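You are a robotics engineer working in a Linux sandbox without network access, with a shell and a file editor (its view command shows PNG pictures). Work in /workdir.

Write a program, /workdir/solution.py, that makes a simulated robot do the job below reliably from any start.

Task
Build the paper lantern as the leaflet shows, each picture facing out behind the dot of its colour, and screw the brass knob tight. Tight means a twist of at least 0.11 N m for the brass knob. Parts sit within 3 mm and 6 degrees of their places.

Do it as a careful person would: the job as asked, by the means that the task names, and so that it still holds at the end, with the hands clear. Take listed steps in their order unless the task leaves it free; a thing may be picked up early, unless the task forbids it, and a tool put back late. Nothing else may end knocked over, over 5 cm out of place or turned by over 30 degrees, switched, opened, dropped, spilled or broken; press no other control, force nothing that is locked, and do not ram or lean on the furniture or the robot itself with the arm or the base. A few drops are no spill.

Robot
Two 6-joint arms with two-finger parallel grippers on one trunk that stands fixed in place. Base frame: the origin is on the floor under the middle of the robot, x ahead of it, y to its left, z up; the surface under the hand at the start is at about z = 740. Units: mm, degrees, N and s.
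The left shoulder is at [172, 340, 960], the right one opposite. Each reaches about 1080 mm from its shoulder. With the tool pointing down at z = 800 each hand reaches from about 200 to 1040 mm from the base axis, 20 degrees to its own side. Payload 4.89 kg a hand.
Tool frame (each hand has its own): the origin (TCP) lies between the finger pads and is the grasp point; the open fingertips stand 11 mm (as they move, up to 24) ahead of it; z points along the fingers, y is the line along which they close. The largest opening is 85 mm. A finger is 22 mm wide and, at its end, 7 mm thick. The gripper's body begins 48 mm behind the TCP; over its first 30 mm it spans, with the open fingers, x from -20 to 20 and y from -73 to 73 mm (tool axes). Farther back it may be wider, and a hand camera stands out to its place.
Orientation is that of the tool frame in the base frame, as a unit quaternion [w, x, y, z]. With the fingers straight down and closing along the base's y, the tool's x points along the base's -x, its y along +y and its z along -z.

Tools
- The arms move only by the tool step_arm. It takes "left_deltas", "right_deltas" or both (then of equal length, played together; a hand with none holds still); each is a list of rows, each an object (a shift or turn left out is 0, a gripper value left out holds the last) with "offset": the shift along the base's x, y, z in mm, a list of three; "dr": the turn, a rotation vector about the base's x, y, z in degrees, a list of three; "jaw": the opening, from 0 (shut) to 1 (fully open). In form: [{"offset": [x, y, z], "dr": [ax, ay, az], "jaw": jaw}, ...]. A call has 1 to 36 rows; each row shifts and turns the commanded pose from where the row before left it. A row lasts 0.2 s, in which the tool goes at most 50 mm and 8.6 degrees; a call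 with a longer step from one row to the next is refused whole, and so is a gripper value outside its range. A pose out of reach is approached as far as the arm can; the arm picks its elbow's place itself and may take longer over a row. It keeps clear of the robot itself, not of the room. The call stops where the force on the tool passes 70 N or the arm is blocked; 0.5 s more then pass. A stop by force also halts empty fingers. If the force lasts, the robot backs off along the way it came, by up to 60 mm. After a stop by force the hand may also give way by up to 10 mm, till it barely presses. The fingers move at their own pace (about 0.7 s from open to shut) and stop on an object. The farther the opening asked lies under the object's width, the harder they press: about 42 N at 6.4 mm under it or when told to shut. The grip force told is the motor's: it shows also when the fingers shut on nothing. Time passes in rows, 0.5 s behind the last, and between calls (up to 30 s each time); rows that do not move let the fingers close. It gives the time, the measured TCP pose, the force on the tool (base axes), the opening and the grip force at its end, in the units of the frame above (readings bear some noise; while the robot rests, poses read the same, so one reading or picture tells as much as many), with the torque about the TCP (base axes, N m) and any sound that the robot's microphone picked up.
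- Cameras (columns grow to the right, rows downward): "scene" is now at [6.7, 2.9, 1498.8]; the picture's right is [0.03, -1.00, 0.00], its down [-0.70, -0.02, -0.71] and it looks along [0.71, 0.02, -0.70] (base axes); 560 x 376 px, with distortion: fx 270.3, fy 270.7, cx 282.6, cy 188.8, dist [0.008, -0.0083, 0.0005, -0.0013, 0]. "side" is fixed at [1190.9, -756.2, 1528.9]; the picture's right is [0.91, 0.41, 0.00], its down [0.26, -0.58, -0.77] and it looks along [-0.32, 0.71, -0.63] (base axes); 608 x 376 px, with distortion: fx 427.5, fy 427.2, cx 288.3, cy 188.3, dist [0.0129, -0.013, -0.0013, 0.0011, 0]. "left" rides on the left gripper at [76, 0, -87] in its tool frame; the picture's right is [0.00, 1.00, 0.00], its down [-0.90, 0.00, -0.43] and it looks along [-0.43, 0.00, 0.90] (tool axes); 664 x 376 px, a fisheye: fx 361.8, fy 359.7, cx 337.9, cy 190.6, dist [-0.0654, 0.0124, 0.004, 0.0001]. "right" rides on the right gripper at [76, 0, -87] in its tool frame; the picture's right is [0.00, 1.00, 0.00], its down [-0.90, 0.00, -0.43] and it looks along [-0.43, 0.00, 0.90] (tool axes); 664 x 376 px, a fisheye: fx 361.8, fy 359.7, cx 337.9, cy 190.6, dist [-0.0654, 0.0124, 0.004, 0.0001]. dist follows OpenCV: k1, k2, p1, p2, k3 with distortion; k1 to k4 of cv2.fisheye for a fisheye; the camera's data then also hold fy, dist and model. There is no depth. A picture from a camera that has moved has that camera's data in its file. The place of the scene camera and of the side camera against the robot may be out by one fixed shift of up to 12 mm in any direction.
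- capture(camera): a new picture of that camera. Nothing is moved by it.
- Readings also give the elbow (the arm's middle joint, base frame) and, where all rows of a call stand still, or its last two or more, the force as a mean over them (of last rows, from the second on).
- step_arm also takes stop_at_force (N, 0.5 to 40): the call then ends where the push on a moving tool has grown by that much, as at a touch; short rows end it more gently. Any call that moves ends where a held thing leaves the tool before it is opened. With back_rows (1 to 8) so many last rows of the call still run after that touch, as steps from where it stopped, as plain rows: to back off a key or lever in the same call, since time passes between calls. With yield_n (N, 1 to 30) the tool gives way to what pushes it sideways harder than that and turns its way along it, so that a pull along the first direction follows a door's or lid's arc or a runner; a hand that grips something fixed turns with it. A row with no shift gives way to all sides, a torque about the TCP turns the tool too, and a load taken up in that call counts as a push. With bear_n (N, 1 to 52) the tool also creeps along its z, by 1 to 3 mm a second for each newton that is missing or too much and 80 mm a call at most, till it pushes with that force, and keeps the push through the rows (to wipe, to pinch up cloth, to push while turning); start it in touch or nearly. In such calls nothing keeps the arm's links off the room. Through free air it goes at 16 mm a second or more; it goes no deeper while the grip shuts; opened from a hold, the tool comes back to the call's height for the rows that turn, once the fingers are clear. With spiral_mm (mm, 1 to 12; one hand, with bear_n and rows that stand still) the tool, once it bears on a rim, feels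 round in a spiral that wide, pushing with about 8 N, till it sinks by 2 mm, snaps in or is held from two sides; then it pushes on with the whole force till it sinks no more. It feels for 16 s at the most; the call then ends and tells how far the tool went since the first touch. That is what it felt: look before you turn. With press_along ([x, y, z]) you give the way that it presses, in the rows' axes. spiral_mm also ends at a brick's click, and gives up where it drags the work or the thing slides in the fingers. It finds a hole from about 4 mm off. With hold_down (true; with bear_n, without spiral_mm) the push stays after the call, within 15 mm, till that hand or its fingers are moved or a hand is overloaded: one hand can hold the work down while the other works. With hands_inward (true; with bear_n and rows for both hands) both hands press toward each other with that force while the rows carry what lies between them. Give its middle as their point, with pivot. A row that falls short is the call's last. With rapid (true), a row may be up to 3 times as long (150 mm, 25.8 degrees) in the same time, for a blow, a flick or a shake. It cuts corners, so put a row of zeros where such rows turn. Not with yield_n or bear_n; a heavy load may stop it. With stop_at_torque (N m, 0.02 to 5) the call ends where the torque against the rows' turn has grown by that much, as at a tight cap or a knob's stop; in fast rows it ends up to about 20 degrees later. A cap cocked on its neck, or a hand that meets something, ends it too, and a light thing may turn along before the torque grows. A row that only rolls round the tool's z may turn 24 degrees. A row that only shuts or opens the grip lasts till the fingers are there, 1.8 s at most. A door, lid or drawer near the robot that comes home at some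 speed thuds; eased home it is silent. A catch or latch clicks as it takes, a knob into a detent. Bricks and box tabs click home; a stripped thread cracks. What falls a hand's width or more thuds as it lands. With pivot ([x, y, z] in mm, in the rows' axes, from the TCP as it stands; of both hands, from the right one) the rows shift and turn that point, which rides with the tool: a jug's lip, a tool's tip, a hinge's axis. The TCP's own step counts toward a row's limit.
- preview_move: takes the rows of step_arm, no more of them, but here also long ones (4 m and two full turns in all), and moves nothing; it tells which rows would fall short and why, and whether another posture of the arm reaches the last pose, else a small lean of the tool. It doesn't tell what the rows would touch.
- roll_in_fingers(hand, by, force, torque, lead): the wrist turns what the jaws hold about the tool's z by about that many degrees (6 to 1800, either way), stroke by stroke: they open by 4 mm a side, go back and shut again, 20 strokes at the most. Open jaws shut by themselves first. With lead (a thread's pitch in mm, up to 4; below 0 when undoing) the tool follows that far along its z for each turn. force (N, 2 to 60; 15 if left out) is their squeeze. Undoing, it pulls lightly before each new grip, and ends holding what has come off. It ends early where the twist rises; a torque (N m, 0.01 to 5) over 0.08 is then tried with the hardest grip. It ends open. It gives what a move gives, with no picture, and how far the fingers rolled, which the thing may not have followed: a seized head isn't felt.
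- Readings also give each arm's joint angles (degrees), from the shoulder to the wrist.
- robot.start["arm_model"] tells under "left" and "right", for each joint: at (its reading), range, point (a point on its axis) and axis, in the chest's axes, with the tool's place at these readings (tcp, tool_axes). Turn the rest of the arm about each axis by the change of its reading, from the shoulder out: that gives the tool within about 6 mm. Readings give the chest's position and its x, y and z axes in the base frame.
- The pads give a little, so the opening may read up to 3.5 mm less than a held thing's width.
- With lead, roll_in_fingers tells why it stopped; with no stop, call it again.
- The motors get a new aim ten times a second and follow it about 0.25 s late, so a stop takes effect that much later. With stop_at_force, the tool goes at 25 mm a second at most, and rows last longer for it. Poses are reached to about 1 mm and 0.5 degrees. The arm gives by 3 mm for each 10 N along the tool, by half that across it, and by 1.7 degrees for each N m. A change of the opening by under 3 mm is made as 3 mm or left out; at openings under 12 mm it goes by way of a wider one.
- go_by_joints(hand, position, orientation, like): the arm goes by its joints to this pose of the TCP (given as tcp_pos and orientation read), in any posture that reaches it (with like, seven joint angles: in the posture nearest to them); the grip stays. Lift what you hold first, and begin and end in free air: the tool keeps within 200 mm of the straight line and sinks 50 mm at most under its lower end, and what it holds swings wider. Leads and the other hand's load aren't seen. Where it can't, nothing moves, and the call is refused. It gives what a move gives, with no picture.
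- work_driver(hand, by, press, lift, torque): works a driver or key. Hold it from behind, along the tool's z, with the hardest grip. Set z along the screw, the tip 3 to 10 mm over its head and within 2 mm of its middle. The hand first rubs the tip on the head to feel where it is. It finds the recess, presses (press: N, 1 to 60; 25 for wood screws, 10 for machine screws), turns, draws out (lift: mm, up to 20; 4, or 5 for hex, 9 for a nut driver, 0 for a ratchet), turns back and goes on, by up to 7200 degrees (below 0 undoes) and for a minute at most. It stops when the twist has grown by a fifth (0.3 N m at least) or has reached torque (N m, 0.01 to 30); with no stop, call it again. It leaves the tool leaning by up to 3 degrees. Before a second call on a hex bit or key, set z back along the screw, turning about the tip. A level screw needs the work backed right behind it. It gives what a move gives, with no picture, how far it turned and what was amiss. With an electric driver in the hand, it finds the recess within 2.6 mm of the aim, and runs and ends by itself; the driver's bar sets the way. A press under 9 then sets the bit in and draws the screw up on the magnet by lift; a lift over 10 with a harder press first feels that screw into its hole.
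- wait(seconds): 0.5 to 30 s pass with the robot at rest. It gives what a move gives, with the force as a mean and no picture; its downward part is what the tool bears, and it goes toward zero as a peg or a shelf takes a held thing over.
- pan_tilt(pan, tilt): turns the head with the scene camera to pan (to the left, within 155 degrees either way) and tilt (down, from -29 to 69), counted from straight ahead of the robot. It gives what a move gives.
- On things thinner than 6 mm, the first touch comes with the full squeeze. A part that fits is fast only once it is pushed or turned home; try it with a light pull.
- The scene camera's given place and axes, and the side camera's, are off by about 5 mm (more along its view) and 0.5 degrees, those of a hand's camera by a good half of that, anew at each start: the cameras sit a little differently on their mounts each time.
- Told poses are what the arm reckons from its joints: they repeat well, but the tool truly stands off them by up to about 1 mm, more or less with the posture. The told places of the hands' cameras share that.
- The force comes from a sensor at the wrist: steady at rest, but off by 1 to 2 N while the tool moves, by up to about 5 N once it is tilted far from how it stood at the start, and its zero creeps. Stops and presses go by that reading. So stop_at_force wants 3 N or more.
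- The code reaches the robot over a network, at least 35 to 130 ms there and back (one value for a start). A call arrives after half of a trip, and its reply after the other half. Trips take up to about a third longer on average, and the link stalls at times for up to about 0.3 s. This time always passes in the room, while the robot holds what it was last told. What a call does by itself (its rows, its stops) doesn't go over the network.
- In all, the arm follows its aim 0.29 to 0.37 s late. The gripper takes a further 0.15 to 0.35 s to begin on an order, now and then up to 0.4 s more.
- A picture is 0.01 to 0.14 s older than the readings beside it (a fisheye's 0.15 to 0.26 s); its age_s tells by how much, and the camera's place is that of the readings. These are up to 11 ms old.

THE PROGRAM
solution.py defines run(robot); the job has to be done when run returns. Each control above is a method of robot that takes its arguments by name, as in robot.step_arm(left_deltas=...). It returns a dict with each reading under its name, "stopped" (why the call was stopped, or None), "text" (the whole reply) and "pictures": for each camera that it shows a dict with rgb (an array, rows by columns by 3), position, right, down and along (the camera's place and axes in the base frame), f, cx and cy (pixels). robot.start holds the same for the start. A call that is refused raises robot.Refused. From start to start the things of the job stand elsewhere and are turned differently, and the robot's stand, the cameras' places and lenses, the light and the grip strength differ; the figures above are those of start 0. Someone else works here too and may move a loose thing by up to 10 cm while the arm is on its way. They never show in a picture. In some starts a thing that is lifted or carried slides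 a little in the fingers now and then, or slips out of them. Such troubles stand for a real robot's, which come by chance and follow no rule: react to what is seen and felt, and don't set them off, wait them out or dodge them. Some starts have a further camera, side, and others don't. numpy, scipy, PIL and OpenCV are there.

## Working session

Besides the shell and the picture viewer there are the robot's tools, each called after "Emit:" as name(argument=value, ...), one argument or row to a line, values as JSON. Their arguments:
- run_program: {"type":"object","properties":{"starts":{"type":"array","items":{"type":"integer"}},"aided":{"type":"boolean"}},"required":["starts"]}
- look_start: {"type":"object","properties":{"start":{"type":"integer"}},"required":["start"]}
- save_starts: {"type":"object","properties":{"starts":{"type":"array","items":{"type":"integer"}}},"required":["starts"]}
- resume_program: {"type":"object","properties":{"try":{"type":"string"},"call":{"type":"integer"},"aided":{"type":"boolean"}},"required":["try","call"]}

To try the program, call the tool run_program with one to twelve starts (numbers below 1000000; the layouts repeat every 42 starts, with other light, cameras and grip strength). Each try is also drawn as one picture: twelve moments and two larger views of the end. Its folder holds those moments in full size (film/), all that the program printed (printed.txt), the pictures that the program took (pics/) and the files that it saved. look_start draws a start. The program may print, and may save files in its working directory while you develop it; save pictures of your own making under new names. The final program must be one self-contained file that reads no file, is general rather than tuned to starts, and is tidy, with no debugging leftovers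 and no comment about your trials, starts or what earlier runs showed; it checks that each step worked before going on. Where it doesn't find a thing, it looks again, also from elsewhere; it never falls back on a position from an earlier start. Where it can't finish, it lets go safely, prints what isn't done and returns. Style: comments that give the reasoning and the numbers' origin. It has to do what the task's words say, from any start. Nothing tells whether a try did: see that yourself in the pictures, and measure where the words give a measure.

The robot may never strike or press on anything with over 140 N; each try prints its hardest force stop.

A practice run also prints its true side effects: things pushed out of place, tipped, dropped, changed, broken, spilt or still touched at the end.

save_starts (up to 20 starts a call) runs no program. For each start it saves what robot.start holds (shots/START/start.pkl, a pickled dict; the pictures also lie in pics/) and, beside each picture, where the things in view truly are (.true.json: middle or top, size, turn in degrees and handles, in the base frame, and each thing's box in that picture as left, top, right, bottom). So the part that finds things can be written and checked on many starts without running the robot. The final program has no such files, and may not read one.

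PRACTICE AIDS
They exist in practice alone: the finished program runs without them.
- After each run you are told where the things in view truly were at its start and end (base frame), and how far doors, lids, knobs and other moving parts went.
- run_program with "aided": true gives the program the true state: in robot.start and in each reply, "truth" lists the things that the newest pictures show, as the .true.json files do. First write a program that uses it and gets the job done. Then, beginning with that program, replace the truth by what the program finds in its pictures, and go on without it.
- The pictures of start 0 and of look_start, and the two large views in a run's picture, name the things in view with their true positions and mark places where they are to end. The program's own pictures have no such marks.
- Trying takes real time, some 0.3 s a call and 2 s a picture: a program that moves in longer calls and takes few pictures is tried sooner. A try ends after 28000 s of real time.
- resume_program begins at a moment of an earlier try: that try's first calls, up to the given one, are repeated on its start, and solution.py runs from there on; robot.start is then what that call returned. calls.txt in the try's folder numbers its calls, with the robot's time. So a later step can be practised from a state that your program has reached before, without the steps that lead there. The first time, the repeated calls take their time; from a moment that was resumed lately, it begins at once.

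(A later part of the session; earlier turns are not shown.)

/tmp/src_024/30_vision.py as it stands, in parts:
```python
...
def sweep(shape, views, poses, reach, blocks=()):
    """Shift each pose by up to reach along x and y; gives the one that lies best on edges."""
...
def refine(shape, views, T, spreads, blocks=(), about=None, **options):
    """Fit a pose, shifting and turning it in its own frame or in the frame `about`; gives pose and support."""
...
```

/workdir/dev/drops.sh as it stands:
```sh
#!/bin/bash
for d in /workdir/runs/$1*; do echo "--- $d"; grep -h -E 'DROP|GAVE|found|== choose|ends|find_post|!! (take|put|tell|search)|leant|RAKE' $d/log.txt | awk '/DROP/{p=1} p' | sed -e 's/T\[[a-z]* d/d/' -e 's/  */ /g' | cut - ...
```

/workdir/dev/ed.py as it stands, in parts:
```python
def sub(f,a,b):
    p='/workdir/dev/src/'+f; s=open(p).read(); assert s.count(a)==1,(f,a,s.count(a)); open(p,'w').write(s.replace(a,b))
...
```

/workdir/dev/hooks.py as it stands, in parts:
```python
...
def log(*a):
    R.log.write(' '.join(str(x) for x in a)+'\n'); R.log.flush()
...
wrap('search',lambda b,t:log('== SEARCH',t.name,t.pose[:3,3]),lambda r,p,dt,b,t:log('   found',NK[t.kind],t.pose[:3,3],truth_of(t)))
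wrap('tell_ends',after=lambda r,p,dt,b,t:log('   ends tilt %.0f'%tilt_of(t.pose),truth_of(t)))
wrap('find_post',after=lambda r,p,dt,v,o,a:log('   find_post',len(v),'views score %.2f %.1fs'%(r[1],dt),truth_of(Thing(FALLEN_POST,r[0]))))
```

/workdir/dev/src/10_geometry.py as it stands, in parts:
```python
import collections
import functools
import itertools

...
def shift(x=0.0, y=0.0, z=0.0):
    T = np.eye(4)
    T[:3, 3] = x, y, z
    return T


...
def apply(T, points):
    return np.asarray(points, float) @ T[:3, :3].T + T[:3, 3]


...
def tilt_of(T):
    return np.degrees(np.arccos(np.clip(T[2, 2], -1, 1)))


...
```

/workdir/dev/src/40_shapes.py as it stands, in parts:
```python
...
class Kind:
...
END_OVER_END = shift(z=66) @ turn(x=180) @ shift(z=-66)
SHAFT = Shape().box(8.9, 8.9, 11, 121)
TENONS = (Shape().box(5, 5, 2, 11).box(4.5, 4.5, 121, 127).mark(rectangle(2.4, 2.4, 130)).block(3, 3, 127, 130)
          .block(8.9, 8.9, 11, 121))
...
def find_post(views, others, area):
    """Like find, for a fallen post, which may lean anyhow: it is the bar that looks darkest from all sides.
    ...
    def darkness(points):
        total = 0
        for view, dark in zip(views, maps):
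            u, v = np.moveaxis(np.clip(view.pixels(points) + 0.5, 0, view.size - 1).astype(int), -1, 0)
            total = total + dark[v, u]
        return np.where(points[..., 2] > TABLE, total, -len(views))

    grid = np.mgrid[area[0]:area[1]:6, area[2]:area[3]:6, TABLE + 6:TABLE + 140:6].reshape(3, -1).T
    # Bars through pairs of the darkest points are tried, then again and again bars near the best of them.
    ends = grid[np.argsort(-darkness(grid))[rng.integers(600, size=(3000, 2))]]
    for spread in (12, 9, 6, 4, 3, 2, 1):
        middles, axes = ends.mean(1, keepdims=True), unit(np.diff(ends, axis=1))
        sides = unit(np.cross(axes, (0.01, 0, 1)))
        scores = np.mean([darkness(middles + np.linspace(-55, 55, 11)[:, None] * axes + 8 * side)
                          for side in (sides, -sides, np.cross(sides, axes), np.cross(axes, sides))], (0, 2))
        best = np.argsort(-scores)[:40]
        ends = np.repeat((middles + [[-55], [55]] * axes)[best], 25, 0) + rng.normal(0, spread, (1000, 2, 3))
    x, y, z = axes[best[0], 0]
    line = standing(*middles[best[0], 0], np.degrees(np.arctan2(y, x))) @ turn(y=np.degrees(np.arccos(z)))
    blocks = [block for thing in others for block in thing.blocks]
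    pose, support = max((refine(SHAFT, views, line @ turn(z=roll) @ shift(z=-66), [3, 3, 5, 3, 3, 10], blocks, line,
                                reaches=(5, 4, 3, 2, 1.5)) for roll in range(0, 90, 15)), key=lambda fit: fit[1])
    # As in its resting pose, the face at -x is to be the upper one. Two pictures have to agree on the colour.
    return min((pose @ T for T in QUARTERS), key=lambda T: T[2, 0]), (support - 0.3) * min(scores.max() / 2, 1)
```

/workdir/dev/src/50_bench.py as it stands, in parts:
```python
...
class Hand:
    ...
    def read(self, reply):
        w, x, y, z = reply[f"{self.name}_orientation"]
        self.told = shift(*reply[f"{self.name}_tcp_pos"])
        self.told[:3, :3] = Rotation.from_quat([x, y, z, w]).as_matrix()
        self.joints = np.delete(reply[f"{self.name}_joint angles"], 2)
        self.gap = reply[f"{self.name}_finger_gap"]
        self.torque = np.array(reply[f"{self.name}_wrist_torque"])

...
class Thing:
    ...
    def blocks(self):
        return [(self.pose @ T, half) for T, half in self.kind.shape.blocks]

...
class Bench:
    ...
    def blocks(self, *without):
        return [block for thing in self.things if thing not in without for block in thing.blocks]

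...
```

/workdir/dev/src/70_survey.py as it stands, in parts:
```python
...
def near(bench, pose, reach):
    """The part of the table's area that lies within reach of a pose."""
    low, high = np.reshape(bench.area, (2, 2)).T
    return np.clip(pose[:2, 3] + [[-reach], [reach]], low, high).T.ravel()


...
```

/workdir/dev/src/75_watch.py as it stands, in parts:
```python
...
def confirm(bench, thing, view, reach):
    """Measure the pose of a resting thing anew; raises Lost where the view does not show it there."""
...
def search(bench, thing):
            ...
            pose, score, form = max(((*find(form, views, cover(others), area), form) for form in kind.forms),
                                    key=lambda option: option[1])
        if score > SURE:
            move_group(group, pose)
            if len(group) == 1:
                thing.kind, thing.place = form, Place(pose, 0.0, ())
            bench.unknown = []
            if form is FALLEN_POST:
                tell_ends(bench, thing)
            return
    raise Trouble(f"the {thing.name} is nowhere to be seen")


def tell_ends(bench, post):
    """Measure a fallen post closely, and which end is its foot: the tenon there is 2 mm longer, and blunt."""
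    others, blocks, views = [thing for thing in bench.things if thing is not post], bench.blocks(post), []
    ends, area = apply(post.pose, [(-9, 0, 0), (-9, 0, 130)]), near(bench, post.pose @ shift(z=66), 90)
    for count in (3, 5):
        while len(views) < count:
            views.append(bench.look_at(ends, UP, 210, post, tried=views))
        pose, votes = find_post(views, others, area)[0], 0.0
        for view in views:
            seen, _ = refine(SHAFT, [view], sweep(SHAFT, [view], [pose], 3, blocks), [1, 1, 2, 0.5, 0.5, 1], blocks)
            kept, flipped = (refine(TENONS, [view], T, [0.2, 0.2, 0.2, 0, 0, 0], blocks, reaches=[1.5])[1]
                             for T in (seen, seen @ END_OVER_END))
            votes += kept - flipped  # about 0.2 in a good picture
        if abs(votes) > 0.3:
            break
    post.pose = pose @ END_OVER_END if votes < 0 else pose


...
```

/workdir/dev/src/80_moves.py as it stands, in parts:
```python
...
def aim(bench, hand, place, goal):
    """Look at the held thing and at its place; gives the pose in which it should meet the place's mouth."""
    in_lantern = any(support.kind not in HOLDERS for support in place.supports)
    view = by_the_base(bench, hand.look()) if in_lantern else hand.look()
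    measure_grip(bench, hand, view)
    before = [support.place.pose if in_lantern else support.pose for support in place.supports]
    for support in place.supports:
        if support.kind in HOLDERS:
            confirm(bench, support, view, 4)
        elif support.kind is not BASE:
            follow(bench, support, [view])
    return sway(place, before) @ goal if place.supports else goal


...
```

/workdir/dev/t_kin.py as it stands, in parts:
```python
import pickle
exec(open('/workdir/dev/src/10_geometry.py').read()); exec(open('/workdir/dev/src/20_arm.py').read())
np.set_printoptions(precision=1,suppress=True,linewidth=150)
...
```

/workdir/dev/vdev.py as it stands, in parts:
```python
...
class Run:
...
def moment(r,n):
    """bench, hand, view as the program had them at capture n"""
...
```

Emit:
run_program(
  starts=[1072,1073,1074,1075,1076,1078],
  aided=true,
)

```text
start 1072: the program ran to its end; ended at 1533 s after 767 calls; force stops 0; side effects: none; picture: runs/029_start1072/film.png
truly, at the start (base frame, mm): battery candle middle [751.0, 468.0, 765.0], turned -134.0 degrees; frosted glass chimney middle [763.0, 148.0, 773.0], turned 114.0 degrees; grooved post middle [849.0, 280.0, 812.0], turned 76.0 degrees; grooved post middle [801.0, 292.0, 812.0], turned -14.0 degrees; grooved post middle [752.0, 305.0, 812.0], turned -104.0 degrees; grooved post middle [704.0, 317.0, 812.0], turned -14.0 degrees; yellow ginkgo panel middle [722.0, -303.0, 800.0], turned 58.0 degrees; red maple panel middle [551.0, -356.0, 800.0], turned 92.0 degrees; green bamboo panel middle [665.0, -395.0, 800.0], turned 58.0 degrees; purple violet panel middle [545.0, -248.0, 800.0], turned 92.0 degrees; top frame middle [738.0, -154.0,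 745.0], turned 93.0 degrees; lantern lid middle [469.0, 239.0, 757.0], turned 163.0 degrees; brass knob middle [662.0, 180.0, 751.0], turned 70.0 degrees; leaflet middle [421.0, -138.0, 873.0], turned 92.0 degrees; post holder middle [777.0, 298.0, 749.0], turned 76.0 degrees; panel holder middle [547.0, -302.0, 754.0], turned 92.0 degrees
truly, at the end (base frame, mm): battery candle middle [749.0, 0.0, 783.0], turned -173.0 degrees; frosted glass chimney middle [750.0, -1.0, 791.0], turned 115.0 degrees; grooved post middle [798.0, -48.0, 812.0], turned 90.0 degrees; grooved post middle [726.0, 144.0, 749.0], turned -47.0 degrees; grooved post middle [798.0, 48.0, 812.0], turned 180.0 degrees; grooved post middle [702.0, -48.0, 812.0], turned 0.0 degrees; yellow ginkgo panel middle [722.0, -303.0, 800.0], turned 58.0 degrees; red maple panel middle [551.0, -356.0, 800.0], turned 92.0 degrees; green bamboo panel middle [665.0, -395.0, 800.0], turned 58.0 degrees; purple violet panel middle [545.0, -248.0, 800.0], turned 92.0 degrees; top frame middle [738.0, -154.0, 745.0], turned 93.0 degrees; lantern lid middle [469.0, 239.0, 757.0], turned 163.0 degrees; brass knob middle [662.0, 180.0, 751.0], turned 71.0 degrees; leaflet middle [421.0, -138.0, 873.0], turned 92.0 degrees
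Trying again: the post has left the fingers.
Trying again: the post has left the fingers.
Trying again: the post has left the fingers.
Trying again: the post has left the fingers.
Trying again: the post has left the fingers.
Trying again: the post holder is not where it was.
Trying again: the post holder is not where it was.
Trying again: the post holder is not where it was.
Trying again: the post has left the fingers.
Trying again: the post holder is not where it was.
Trying again: the post holder is not where it was.
Trying again: the post holder is not where it was.
Trying again: the post holder is not where it was.
Trying again: the post holder is not where it was.
GAVE UP post the post could not be put in
Not finished: the post could not be put in. Not put in: post, red panel, purple panel, green panel, yellow panel, frame, lid, knob of the parts.
calls 767 clock 1533 real 1459 cpu 235

start 1073: the program ran to its end; ended at 584 s after 274 calls; force stops 0; side effects: none; picture: runs/029_start1073/film.png
truly, at the start (base frame, mm): battery candle middle [926.0, 298.0, 765.0], turned -16.0 degrees; frosted glass chimney middle [873.0, 169.0, 773.0], turned 96.0 degrees; grooved post middle [859.0, 488.0, 812.0], turned 72.0 degrees; grooved post middle [812.0, 504.0, 812.0], turned -18.0 degrees; grooved post middle [764.0, 520.0, 812.0], turned -108.0 degrees; grooved post middle [717.0, 535.0, 812.0], turned -18.0 degrees; yellow ginkgo panel middle [778.0, -322.0, 800.0], turned 121.0 degrees; red maple panel middle [668.0, -275.0, 800.0], turned 93.0 degrees; green bamboo panel middle [833.0, -415.0, 800.0], turned 121.0 degrees; purple violet panel middle [663.0, -167.0, 800.0], turned 93.0 degrees; top frame middle [872.0, -139.0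, 745.0], turned -140.0 degrees; lantern lid middle [723.0, 228.0, 757.0], turned 93.0 degrees; brass knob middle [865.0, 251.0, 751.0], turned 130.0 degrees; panel holder middle [665.0, -221.0, 754.0], turned 93.0 degrees; panel holder middle [806.0, -369.0, 754.0], turned 121.0 degrees; leaflet middle [457.0, 11.0, 873.0], turned 83.0 degrees
truly, at the end (base frame, mm): battery candle middle [800.0, 50.0, 783.0], turned -36.0 degrees; frosted glass chimney middle [801.0, 50.0, 791.0], turned 76.0 degrees; grooved post middle [821.0, 96.0, 767.0], turned -90.0 degrees; grooved post middle [811.0, 503.0, 812.0], turned -17.0 degrees; grooved post middle [764.0, 519.0, 812.0], turned -108.0 degrees; grooved post middle [717.0, 534.0, 812.0], turned -18.0 degrees; yellow ginkgo panel middle [778.0, -322.0, 800.0], turned 121.0 degrees; red maple panel middle [668.0, -275.0, 800.0], turned 93.0 degrees; green bamboo panel middle [833.0, -415.0, 800.0], turned 121.0 degrees; purple violet panel middle [663.0, -167.0, 800.0], turned 93.0 degrees; top frame middle [872.0, -139.0, 745.0], turned -140.0 degrees; lantern lid middle [723.0, 228.0, 757.0], turned 93.0 degrees; brass knob middle [865.0, 251.0, 751.0], turned 130.0 degrees
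Trying again: the post has left the fingers.
Trying again: the post is not where it was.
Trying again: the post is not where it was.
Trying again: the post is not where it was.
GAVE UP post a post's grooves cannot be made out
Not finished: a post's grooves cannot be made out. Not put in: post, post, post, red panel, purple panel, green panel, yellow panel, frame, lid, knob of the parts.
calls 274 clock 584 real 532 cpu 101

start 1074: the program ran to its end; ended at 1442 s after 596 calls; force stops 0; side effects: none; picture: runs/029_start1074/film.png
truly, at the start (base frame, mm): battery candle middle [531.0, -139.0, 765.0], turned -100.0 degrees; frosted glass chimney middle [844.0, 20.0, 773.0], turned 111.0 degrees; grooved post middle [814.0, 372.0, 812.0], turned 116.0 degrees; grooved post middle [769.0, 350.0, 812.0], turned 26.0 degrees; grooved post middle [724.0, 328.0, 812.0], turned -64.0 degrees; grooved post middle [679.0, 307.0, 812.0], turned 26.0 degrees; yellow ginkgo panel middle [633.0, -395.0, 800.0], turned 75.0 degrees; red maple panel middle [443.0, -403.0, 800.0], turned 59.0 degrees; green bamboo panel middle [606.0, -499.0, 800.0], turned 75.0 degrees; purple violet panel middle [498.0, -310.0, 800.0], turned 59.0 degrees; top frame middle [916.0, -330.0, 745.0], turned 26.0 degrees; lantern lid middle [573.0, 278.0, 757.0], turned 114.0 degrees; brass knob middle [719.0, 72.0, 751.0], turned -34.0 degrees; panel holder middle [470.0, -356.0, 754.0], turned 59.0 degrees; panel holder middle [619.0, -447.0, 754.0], turned 75.0 degrees; post holder middle [747.0, 339.0, 749.0], turned 116.0 degrees
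truly, at the end (base frame, mm): battery candle middle [699.0, -50.0, 784.0], turned -81.0 degrees; frosted glass chimney middle [701.0, -51.0, 791.0], turned 111.0 degrees; grooved post middle [748.0, -98.0, 812.0], turned 90.0 degrees; grooved post middle [769.0, 350.0, 812.0], turned 26.0 degrees; grooved post middle [748.0, -2.0, 812.0], turned -180.0 degrees; grooved post middle [687.0, 41.0, 761.0], turned -90.0 degrees; yellow ginkgo panel middle [633.0, -395.0, 800.0], turned 75.0 degrees; red maple panel middle [443.0, -403.0, 800.0], turned 59.0 degrees; green bamboo panel middle [606.0, -499.0, 800.0], turned 75.0 degrees; purple violet panel middle [498.0, -310.0, 800.0], turned 59.0 degrees; top frame middle [916.0, -330.0, 745.0], turned 26.0 degrees; lantern lid middle [569.0, 279.0, 758.0], turned 112.0 degrees; brass knob middle [719.0, 72.0, 751.0], turned -49.0 degrees; panel holder middle [470.0, -356.0, 754.0], turned 59.0 degrees
Trying again: the post has left the fingers.
Trying again: the post has left the fingers.
Trying again: the post has left the fingers.
Trying again: the post holder is not where it was.
Trying again: the post holder is not where it was.
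Trying again: the post holder is not where it was.
Trying again: the post holder is not where it was.
Trying again: the post holder is not where it was.
Trying again: the post holder is not where it was.
Trying again: the post holder is not where it was.
Trying again: the post holder is not where it was.
Trying again: the post holder is not where it was.
GAVE UP post the post could not be put in
Not finished: the post could not be put in. Not put in: post, post, red panel, purple panel, green panel, yellow panel, frame, lid, knob of the parts.
calls 596 clock 1442 real 1316 cpu 252

start 1075: the program ran to its end; ended at 877 s after 405 calls; force stops 0; side effects: none; picture: runs/029_start1075/film.png
truly, at the start (base frame, mm): battery candle middle [655.0, -170.0, 765.0], turned -136.0 degrees; frosted glass chimney middle [841.0, 149.0, 773.0], turned 86.0 degrees; grooved post middle [803.0, 405.0, 812.0], turned 88.0 degrees; grooved post middle [753.0, 407.0, 812.0], turned -2.0 degrees; grooved post middle [704.0, 409.0, 812.0], turned -92.0 degrees; grooved post middle [654.0, 411.0, 812.0], turned -2.0 degrees; yellow ginkgo panel middle [756.0, -351.0, 800.0], turned 97.0 degrees; red maple panel middle [544.0, -396.0, 800.0], turned 59.0 degrees; green bamboo panel middle [769.0, -458.0, 800.0], turned 97.0 degrees; purple violet panel middle [599.0, -303.0, 800.0], turned 59.0 degrees; top frame middle [894.0, -321.0, 745.0], turned -88.0 degrees; lantern lid middle [755.0, 244.0, 757.0], turned -169.0 degrees; brass knob middle [678.0, 62.0, 751.0], turned 136.0 degrees; leaflet middle [457.0, 41.0, 873.0], turned 82.0 degrees; panel holder middle [763.0, -405.0, 754.0], turned 97.0 degrees; panel holder middle [572.0, -349.0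, 754.0], turned 59.0 degrees
truly, at the end (base frame, mm): battery candle middle [799.0, -50.0, 784.0], turned -116.0 degrees; frosted glass chimney middle [800.0, -50.0, 791.0], turned 66.0 degrees; grooved post middle [848.0, -98.0, 812.0], turned 90.0 degrees; grooved post middle [752.0, -2.0, 812.0], turned -90.0 degrees; grooved post middle [848.0, -2.0, 812.0], turned 180.0 degrees; grooved post middle [752.0, -98.0, 812.0], turned 0.0 degrees; yellow ginkgo panel middle [756.0, -351.0, 800.0], turned 97.0 degrees; red maple panel middle [544.0, -396.0, 800.0], turned 59.0 degrees; green bamboo panel middle [769.0, -458.0, 800.0], turned 97.0 degrees; purple violet panel middle [599.0, -303.0, 800.0], turned 59.0 degrees; top frame middle [894.0, -321.0, 745.0], turned -88.0 degrees; lantern lid middle [755.0, 244.0, 758.0], turned -169.0 degrees; brass knob middle [678.0, 62.0, 751.0], turned 136.0 degrees
Trying again: the post has left the fingers.
Trying again: the post has left the fingers.
Trying again: the post has left the fingers.
Trying again: the post has left the fingers.
The lantern is built and its knob is tight.
calls 405 clock 877 real 798 cpu 117

start 1076: the program ran to its end; ended at 850 s after 399 calls; force stops 0; side effects: none; picture: runs/029_start1076/film.png
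truly, at the start (base frame, mm): battery candle middle [717.0, 183.0, 765.0], turned -57.0 degrees; frosted glass chimney middle [982.0, 82.0, 773.0], turned -133.0 degrees; grooved post middle [874.0, 535.0, 812.0], turned 111.0 degrees; grooved post middle [827.0, 518.0, 812.0], turned 21.0 degrees; grooved post middle [780.0, 500.0, 812.0], turned -69.0 degrees; grooved post middle [733.0, 482.0, 812.0], turned 21.0 degrees; yellow ginkgo panel middle [902.0, -299.0, 800.0], turned 72.0 degrees; red maple panel middle [674.0, -328.0, 800.0], turned 99.0 degrees; green bamboo panel middle [868.0, -401.0, 800.0], turned 72.0 degrees; purple violet panel middle [657.0, -221.0, 800.0], turned 99.0 degrees; top frame middle [856.0, -143.0, 745.0], turned 12.0 degrees; lantern lid middle [539.0, 351.0, 757.0], turned 115.0 degrees; brass knob middle [941.0, 202.0, 751.0], turned 119.0 degrees; post holder middle [804.0, 509.0, 749.0], turned 111.0 degrees; panel holder middle [666.0, -275.0, 754.0], turned 99.0 degrees; leaflet middle [491.0, 47.0, 873.0], turned 94.0 degrees
truly, at the end (base frame, mm): battery candle middle [849.0, 50.0, 783.0], turned -77.0 degrees; frosted glass chimney middle [851.0, 49.0, 791.0], turned -133.0 degrees; grooved post middle [898.0, 2.0, 812.0], turned 90.0 degrees; grooved post middle [802.0, 98.0, 812.0], turned -90.0 degrees; grooved post middle [898.0, 98.0, 812.0], turned -180.0 degrees; grooved post middle [802.0, 2.0, 812.0], turned 0.0 degrees; yellow ginkgo panel middle [902.0, -299.0, 800.0], turned 72.0 degrees; red maple panel middle [674.0, -328.0, 800.0], turned 99.0 degrees; green bamboo panel middle [868.0, -401.0, 800.0], turned 72.0 degrees; purple violet panel middle [657.0, -221.0, 800.0], turned 99.0 degrees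; top frame middle [856.0, -143.0, 745.0], turned 12.0 degrees; lantern lid middle [539.0, 351.0, 757.0], turned 115.0 degrees; brass knob middle [941.0, 202.0, 751.0], turned 119.0 degrees
Trying again: the post has left the fingers.
Trying again: the post has left the fingers.
Trying again: the post has left the fingers.
Trying again: the post has left the fingers.
The lantern is built and its knob is tight.
calls 399 clock 850 real 778 cpu 97

start 1078: the program ran to its end; ended at 1254 s after 561 calls; force stops 0; side effects: none; picture: runs/029_start1078/film.png
truly, at the start (base frame, mm): battery candle middle [597.0, 345.0, 765.0], turned 133.0 degrees; frosted glass chimney middle [636.0, 28.0, 773.0], turned -99.0 degrees; grooved post middle [831.0, 292.0, 812.0], turned 63.0 degrees; grooved post middle [786.0, 315.0, 812.0], turned -27.0 degrees; grooved post middle [742.0, 338.0, 812.0], turned -117.0 degrees; grooved post middle [697.0, 360.0, 812.0], turned -27.0 degrees; yellow ginkgo panel middle [733.0, -317.0, 800.0], turned 93.0 degrees; red maple panel middle [641.0, -363.0, 800.0], turned 81.0 degrees; green bamboo panel middle [738.0, -424.0, 800.0], turned 93.0 degrees; purple violet panel middle [659.0, -256.0, 800.0], turned 81.0 degrees; top frame middle [907.0, -203.0, 745.0], turned -132.0 degrees; lantern lid middle [959.0, 117.0, 757.0], turned 147.0 degrees; brass knob middle [775.0, 218.0, 751.0], turned 120.0 degrees; panel holder middle [650.0, -310.0, 754.0], turned 81.0 degrees; panel holder middle [736.0, -370.0, 754.0], turned 93.0 degrees; iron lantern base middle [800.0, 0.0, 753.0], turned 90.0 degrees
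truly, at the end (base frame, mm): battery candle middle [799.0, 0.0, 784.0], turned 113.0 degrees; frosted glass chimney middle [801.0, -1.0, 791.0], turned -99.0 degrees; grooved post middle [848.0, -48.0, 812.0], turned 90.0 degrees; grooved post middle [752.0, 48.0, 812.0], turned -90.0 degrees; grooved post middle [848.0, 48.0, 812.0], turned 180.0 degrees; grooved post middle [752.0, -48.0, 812.0], turned 0.0 degrees; yellow ginkgo panel middle [733.0, -317.0, 800.0], turned 93.0 degrees; red maple panel middle [641.0, -363.0, 800.0], turned 81.0 degrees; green bamboo panel middle [738.0, -424.0, 800.0], turned 93.0 degrees; purple violet panel middle [659.0, -256.0, 800.0], turned 81.0 degrees; top frame middle [907.0, -203.0, 745.0], turned -132.0 degrees; lantern lid middle [959.0, 117.0, 757.0], turned 147.0 degrees; brass knob middle [775.0, 218.0, 751.0], turned 121.0 degrees
Trying again: the post has left the fingers.
Trying again: the post has left the fingers.
Trying again: the post holder is not where it was.
Trying again: the post holder is not where it was.
Trying again: the post holder is not where it was.
Trying again: the post has left the fingers.
Trying again: the post has left the fingers.
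Trying again: the post has left the fingers.
The lantern is built and its knob is tight.
calls 561 clock 1254 real 1162 cpu 194
```

```bash
cd /workdir/dev; ./drops.sh 029_start1072 130 | cut -c1-130 | head -70; ./drops.sh 029_start1073 130 | head -30
```

```text
--- /workdir/runs/029_start1072
DROP post row 5
 find_post 3 views score 0.37 1.1s d[ 0.4 -0.3 -0.1] yaw 28.0/-152 tilt 90/90.0]
 find_post 3 views score 0.29 1.1s d[ 0.2 -0.4 5.8] yaw 28.0/27 tilt 90/89.6]
 find_post 5 views score 0.59 1.2s d[ 1.3 -1.9 -0.7] yaw 28.0/-139 tilt 90/90.2]
 ends tilt 90 d[ 0.4 -0.1 -0.8] yaw 28.0/-139 tilt 90/89.8]
 found FALLEN_POST [826.6 88.1 748. ] d[ 0.4 -0.1 -0.8] yaw 28.0/-139 tilt 90/89.8]
== choose post [826.6 88.1 748. ] left lean 80 cost 3.1 [484. 450. 749.] 9.0s
== choose post [484. 450. 749.] left lean 60 cost 4.3 [798.9 47.6 747. ] 1.1s
 find_post 3 views score 0.61 1.1s d[ 0.6 0.9 -0.6] yaw 68.0/59 tilt 90/89.9]
 find_post 3 views score 0.20 1.1s d[ 6.8 -2.1 4. ] yaw 68.0/-126 tilt 90/83.4]
 find_post 5 views score 0.30 1.3s d[-0.2 -1.1 1.4] yaw 68.0/-111 tilt 90/89.8]
 ends tilt 90 d[-0.2 -1.1 1.4] yaw 68.0/-111 tilt 90/89.8]
 found FALLEN_POST [850.4 145.8 750.2] d[-0.2 -1.1 1.4] yaw 68.0/-111 tilt 90/89.8]
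== choose post [850.4 145.8 750.2] left lean 75 cost 5.7 [484. 450. 749.] 9.1s
== choose post [484. 450. 749.] left lean 60 cost 4.3 [798.9 47.6 747. ] 1.1s
== choose post [798.9 47.6 747. ] left lean 10 cost 0.6 SEAT 0.2s
== choose post [752.1 305.6 747. ] left lean 10 cost 1.0 SEAT 0.1s
DROP post row 4
 find_post 3 views score 0.58 1.1s d[ 0.6 -0.1 -1. ] yaw -114.0/52 tilt 90/90.3]
 find_post 3 views score 0.54 1.1s d[ 3.3 -1.2 -0.2] yaw -114.0/55 tilt 90/90.2]
 ends tilt 90 d[ 3.3 -1.2 -0.2] yaw -114.0/55 tilt 90/90.2]
 found FALLEN_POST [750.1 225.6 749. ] d[ 3.3 -1.2 -0.2] yaw -114.0/55 tilt 90/90.2]
== choose post [750.1 225.6 749. ] right lean 60 cost 4.8 [798.9 47.6 747. ] 0.9s
== choose post [798.9 47.6 747. ] left lean 10 cost 1.2 SEAT 0.2s
== choose post [703.7 317.9 747. ] left lean 10 cost 0.6 SEAT 0.1s
DROP post row 9
 find_post 3 views score 0.48 1.2s d[ 1. -0.2 0.3] yaw -52.0/-1 tilt 103/102.7]
 find_post 3 views score 0.52 1.2s d[-1.6 -2.6 -2.3] yaw -52.0/2 tilt 103/76.3]
 ends tilt 104 d[-0.1 -1.3 -1.8] yaw -52.0/2 tilt 103/103.7]
 found FALLEN_POST [716.5 38.1 776.6] d[-0.1 -1.3 -1.8] yaw -52.0/2 tilt 103/103.7]
== choose post [716.5 38.1 776.6] left lean 80 cost 3.7 [484. 450. 749.] 10.0s
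== choose post [484. 450. 749.] left lean 60 cost 3.9 [752.4 305.3 747. ] 1.1s
== choose post [752.4 305.3 747. ] left lean 10 cost 0.8 SEAT 0.1s
== choose post [801.2 292.4 747. ] left lean 10 cost 0.7 SEAT 0.1s
DROP post row 9
 find_post 3 views score 0.48 1.0s d[3.6 2.9 0.1] yaw -46.0/-17 tilt 90/90.3]
 find_post 3 views score 0.24 1.0s d[7.6 6.9 0.9] yaw -46.0/136 tilt 90/87.1]
 find_post 5 views score 0.57 1.2s d[ 1. 1. -0.8] yaw -46.0/141 tilt 90/90.0]
 ends tilt 90 d[ 1. 1. -0.8] yaw -46.0/141 tilt 90/90.0]
 found FALLEN_POST [773.8 190.1 748.2] d[ 1. 1. -0.8] yaw -46.0/141 tilt 90/90.0]
== choose post [773.8 190.1 748.2] left lean 60 cost 4.4 [850.2 280.3 747. ] 1.4s
 find_post 3 views score 0.25 1.1s d[4.2 3.6 0.4] yaw -46.0/144 tilt 90/90.1]
 find_post 4 views score 0.40 0.9s d[5.5 5. 0.8] yaw -46.0/149 tilt 90/89.9]
 find_post 3 views score 0.52 1.1s d[-0.6 -0.6 0.2] yaw -46.0/159 tilt 90/90.3]
 ends tilt 90 d[0.9 0.8 0.2] yaw -46.0/159 tilt 90/89.7]
 found FALLEN_POST [773.7 190.9 748.8] d[0.9 0.8 0.2] yaw -46.0/159 tilt 90/89.7]
== choose post [773.7 190.9 748.8] left lean 60 cost 4.3 [850.2 280.3 747. ] 1.4s
 find_post 3 views score 0.30 1.2s d[-0.6 -1.6 -1. ] yaw -46.0/130 tilt 90/89.9]
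 find_post 3 views score 0.58 1.1s d[-0.4 -1.2 -0.1] yaw -46.0/-13 tilt 90/89.8]
 ends tilt 90 d[ 1. 0.2 -0.1] yaw -46.0/-13 tilt 90/90.2]
 found FALLEN_POST [773.6 191.5 749.1] d[ 1. 0.2 -0.1] yaw -46.0/-13 tilt 90/90.2]
== choose post [773.6 191.5 749.1] left lean 60 cost 4.3 [850.2 280.3 747. ] 1.4s
 find_post 3 views score 0.32 1.1s d[ 1. -0.3 -1.7] yaw -46.0/143 tilt 90/89.8]
 find_post 3 views score 0.42 1.1s d[-0.5 -1.2 -0.4] yaw -46.0/120 tilt 90/89.8]
 ends tilt 90 d[ 0.9 0.2 -0.3] yaw -46.0/120 tilt 90/90.2]
 found FALLEN_POST [773.7 191.4 748.8] d[ 0.9 0.2 -0.3] yaw -46.0/120 tilt 90/90.2]
== choose post [773.7 191.4 748.8] left lean 60 cost 4.4 [850.2 280.3 747. ] 1.5s
 find_post 3 views score 0.32 1.1s d[-0.4 -1.8 -1. ] yaw -46.0/134 tilt 90/90.0]
 find_post 3 views score 0.33 1.1s d[3.9 3. 0.6] yaw -46.0/89 tilt 90/89.6]
 find_post 5 views score 0.52 1.2s d[-0.5 -1.3 0.2] yaw -46.0/128 tilt 90/89.9]
 ends tilt 90 d[0.9 0.1 0.2] yaw -46.0/128 tilt 90/90.1]
 found FALLEN_POST [773.7 190.3 749.3] d[0.9 0.1 0.2] yaw -46.0/128 tilt 90/90.1]
== choose post [773.7 190.3 749.3] left lean 60 cost 4.3 [850.2 280.3 747. ] 1.4s
 find_post 3 views score 0.30 1.1s d[ 1.4 -0.2 0.4] yaw -46.0/107 tilt 90/90.3]
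 find_post 3 views score 0.57 1.1s d[ 1.4 0.1 -0.2] yaw -46.0/-78 tilt 90/89.8]
 find_post 5 views score 0.59 1.2s d[ 1.3 -0. -0.2] yaw -46.0/-97 tilt 90/89.9]
 ends tilt 90 d[ 1.3 -0. -0.2] yaw -46.0/-97 tilt 90/89.9]
 found FALLEN_POST [774.1 190.1 748.7] d[ 1.3 -0. -0.2] yaw -46.0/-97 tilt 90/89.9]
== choose post [774.1 190.1 748.7] left lean 60 cost 4.3 [850.2 280.3 747. ] 1.5s
--- /workdir/runs/029_start1073
DROP post row 1
 find_post 3 views score 0.32 1.1s d[ 41. -11.9 -8.8] yaw -18.0/162 tilt 12/157.0]
 find_post 3 views score 0.17 1.1s d[ 2.3 -3.1 -20.6] yaw 71.0/-165 tilt 23/22.5]
 find_post 5 views score 0.09 1.2s d[ 4.6 -1.7 -16.1] yaw 71.0/170 tilt 23/160.3]
 ends tilt 20 d[ 5.3 -1.9 -17.9] yaw 71.0/170 tilt 23/19.7]
 found FALLEN_POST [864.1 488.3 733.9] d[ 5.3 -1.9 -17.9] yaw 71.0/170 tilt 23/19.7]
== choose post [864.1 488.3 733.9] left lean 15 cost 1.9 [752.5 98.1 747. ] 0.4s
 find_post 3 views score 0.09 1.1s d[ 0.7 0.2 -14.4] yaw 71.0/161 tilt 23/17.0]
 find_post 4 views score 0.07 0.9s d[ 1.2 -0.1 -14.9] yaw 71.0/161 tilt 23/163.0]
 find_post 12 views score 0.52 4.1s d[-0.1 0. -0.7] yaw 71.0/162 tilt 23/22.8]
 find_post 3 views score 0.17 1.1s d[39. -8.6 -6.3] yaw -18.0/175 tilt 12/157.2]
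 find_post 5 views score 0.10 1.2s d[ 39.8 -12. -15.6] yaw -18.0/119 tilt 12/157.0]
 ends tilt 157 d[ 39.8 -12. -15.6] yaw -18.0/119 tilt 12/157.0]
 found FALLEN_POST [816.1 505. 857.2] d[ 39.8 -12. -15.6] yaw -18.0/119 tilt 12/157.0]
== choose post [816.1 505. 857.2] left lean 70 cost 4.8 [559. 400. 749.] 17.8s
 find_post 3 views score 0.11 1.2s d[ 0.7 7. -8.5] yaw -18.0/162 tilt 12/11.5]
 find_post 4 views score 0.08 1.0s d[ -1.6 5. -19.5] yaw -18.0/163 tilt 12/172.1]
 find_post 12 views score 0.39 4.0s d[ 37.3 -11.9 0.4] yaw -18.0/163 tilt 12/157.3]
 find_post 3 views score 0.21 1.1s d[ 40. -9.7 -10. ] yaw -18.0/176 tilt 12/157.1]
 find_post 5 views score 0.26 1.2s d[ 42. -12.6 -11.7] yaw -18.0/162 tilt 12/157.0]
 ends tilt 23 d[ 4.7 -1.9 -13.6] yaw 71.0/162 tilt 23/23.0]
 found FALLEN_POST [866. 484.9 739.6] d[ 4.7 -1.9 -13.6] yaw 71.0/162 tilt 23/23.0]
== choose post [866. 484.9 739.6] left lean 20 cost 2.6 [752.5 98.1 747. ] 0.4s
 find_post 3 views score 0.19 1.2s d[ 3.9 -3.8 -19.6] yaw 71.0/169 tilt 23/13.7]
 find_post 4 views score 0.27 1.0s d[ 4.4 -3.7 -18.9] yaw 71.0/168 tilt 23/14.6]
 find_post 12 views score 0.48 4.2s d[-0.2 -0.3 -0.6] yaw 71.0/162 tilt 23/22.9]
 find_post 3 views score 0.41 1.1s d[ 41. -12.4 -8.6] yaw -18.0/161 tilt 12/157.1]
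 find_post 5 views score 0.11 1.3s d[ 4.6 -1.9 -9.3] yaw 71.0/167 tilt 23/19.5]
 ends tilt 20 d[ 4.6 -1.9 -9.3] yaw 71.0/167 tilt 23/19.5]
```

```bash
cd /workdir/dev; cat > /tmp/e.py <<'E'
from ed import *
sub('40_shapes.py','''np.cross(axes, sides))], (0, 2))
''','''np.cross(axes, sides))], (0, 2))
        scores += darkness(middles + [[-70], [-62], [62], [70]] * axes) @ [-0.1, 0.1, 0.1, -0.1]  # it ends at 65
''')
sub('10_geometry.py','import collections\n','import collections\nimport contextlib\n')
sub('80_moves.py','''            confirm(bench, support, view, 4)
''','''            with contextlib.suppress(Lost):  # a leaning hand sees too little of it
                confirm(bench, support, view, 4)
''')
sub('75_watch.py','def tell_ends(bench, post):','def tell_ends(bench, post, far_views):')
sub('75_watch.py','find_post(views, others, area)[0], 0.0','find_post(far_views + views, others, area)[0], 0.0')
sub('75_watch.py','tell_ends(bench, thing)','tell_ends(bench, thing, views)')
E
./py /tmp/e.py; sed -i "s/wrap('tell_ends',after=lambda r,p,dt,b,t:/wrap('tell_ends',after=lambda r,p,dt,b,t,v:/" hooks.py; cat > t_ends.py <<'E'
from vdev import *
cases=[]
for d in sorted(glob.glob('/workdir/runs/'+sys.argv[1])):
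    L=open(d+'/log.txt').read().split('\n'); last=None
    for i,l in enumerate(L):
        if l.startswith('== SEARCH post'):
            ns=[]; marks=[]
            for m in L[i+1:]:
                if 'capture' in m: ns.append(int(m.split()[0][1:]))
                if 'find_post' in m: marks.append(len(ns))
                if 'found' in m or 'GAVE' in m: break
            key=m.split('T[')[-1].split('yaw')[-1].split('/')[0]
            if key!=last: cases.append((os.path.basename(d),ns))
            last=key
for name,ns in cases[int(sys.argv[2])::2]:
    r=Run(name); vs=[]
    for n in ns:
        b,h,v=moment(r,n); vs.append(v)
    p=[t for t in b.things if t.name=='post' and not t.place.supports][-1]; b.area=(250,1150,-600,600); others=[t for t in b.things if t is not p]; blocks=b.blocks(p)
    pose,sc=find_post(vs,others,near(b,p.pose@shift(z=66),90))
    tr=[t for v in vs for t in v.truth if 'post' in t['name'] and 'holder' not in t['name']]
    votes=[]
    for view in vs[-3:]:
        seen, _ = refine(SHAFT, [view], sweep(SHAFT, [view], [pose], 3, blocks), [1, 1, 2, 0.5, 0.5, 1], blocks)
        kept, flipped = (refine(TENONS, [view], T, [0.2, 0.2, 0.2, 0, 0, 0], blocks, reaches=[1.5])[1] for T in (seen, seen @ END_OVER_END))
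        votes.append(kept-flipped)
    if sum(votes)<0: pose=pose@END_OVER_END; votes=[-v for v in votes]
    c=apply(pose,(0,0,65)); t=min(tr,key=lambda t:np.linalg.norm(c-t['centre']))
    print(name,len(ns),'score %.2f'%sc,'d',c-t['centre'],'tilt %.0f/%.0f'%(tilt_of(pose),t['tilt']),np.array(votes))
E
(./py t_ends.py '029*' 0 & ./py t_ends.py '029*' 1; wait) 2>&1 | sort
```

```text
029_start1072 6 score 0.56 d [ 1.32 -0.01 -0.57] tilt 103/103 [0.19 0.18 0.17]
029_start1072 6 score 0.60 d [ 1.28 -0.08 -0.13] tilt 90/90 [0.17 0.33 0.24]
029_start1072 6 score 0.62 d [ 0.45 -0.01 -0.64] tilt 90/90 [0.1  0.35 0.18]
029_start1072 8 score 0.54 d [ 1.25  0.18 -0.02] tilt 90/90 [-0.03  0.07  0.48]
029_start1072 8 score 0.55 d [0.72 0.49 0.56] tilt 90/90 [-0.01  0.16  0.55]
029_start1072 8 score 0.57 d [ 0.54  0.88 -0.47] tilt 90/90 [0.13 0.28 0.11]
029_start1072 8 score 0.58 d [ 1.01  0.89 -0.69] tilt 90/90 [0.14 0.05 0.29]
029_start1072 8 score 0.60 d [ 0.36 -0.17 -0.65] tilt 90/90 [0.21 0.21 0.36]
029_start1073 17 score 0.32 d [ 2.44 -1.05 -7.35] tilt 157/23 [ 0.36 -0.02 -0.05]
029_start1073 17 score 0.50 d [-0.21 -0.14 -0.92] tilt 23/23 [0.34 0.22 0.4 ]
029_start1073 8 score 0.04 d [ 2.81 -1.13 -6.43] tilt 161/23 [0.23 0.07 0.08]
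029_start1074 6 score 0.56 d [ 0.23 -0.6   0.32] tilt 90/90 [0.19 0.34 0.01]
029_start1074 6 score 0.58 d [ 0.21 -0.07  0.12] tilt 77/77 [0.35 0.17 0.32]
029_start1074 6 score 0.59 d [ 0.12  0.57 -0.16] tilt 90/90 [0.16 0.23 0.32]
029_start1075 6 score 0.55 d [-0.02  0.32  0.43] tilt 79/80 [0.18 0.54 0.23]
029_start1075 6 score 0.57 d [ 0.78  0.4  -0.04] tilt 90/90 [0.24 0.12 0.3 ]
029_start1075 6 score 0.60 d [ 0.31  0.92 -0.4 ] tilt 90/90 [0.54 0.16 0.44]
029_start1075 8 score 0.56 d [-0.62 -0.25 -0.68] tilt 90/90 [0.13 0.13 0.35]
029_start1076 6 score 0.56 d [-0.62  1.36 -0.42] tilt 90/90 [0.15 0.34 0.16]
029_start1076 8 score 0.45 d [-0.9  0.1  0.5] tilt 90/90 [0.2  0.2  0.45]
029_start1076 8 score 0.52 d [-0.83  0.48 -0.55] tilt 90/90 [0.16 0.21 0.08]
029_start1078 6 score 0.51 d [0.31 0.15 0.17] tilt 90/90 [0.16 0.08 0.21]
029_start1078 6 score 0.55 d [ 0.18  0.02 -0.2 ] tilt 90/90 [0.09 0.01 0.21]
029_start1078 6 score 0.57 d [-0.2   0.34  0.2 ] tilt 90/90 [0.25 0.36 0.38]
029_start1078 6 score 0.59 d [ 0.32  0.23 -0.7 ] tilt 80/80 [0.29 0.21 0.21]
029_start1078 8 score 0.55 d [-0.91  0.46  0.01] tilt 90/90 [0.36 0.5  0.16]
```

```bash
cd /workdir/dev; echo '{"checkpoints":true}' > cfg.json; rm -rf ../runs/00* ../runs/01[0-8]*; ls ../runs | wc -l
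```

```text
65
```

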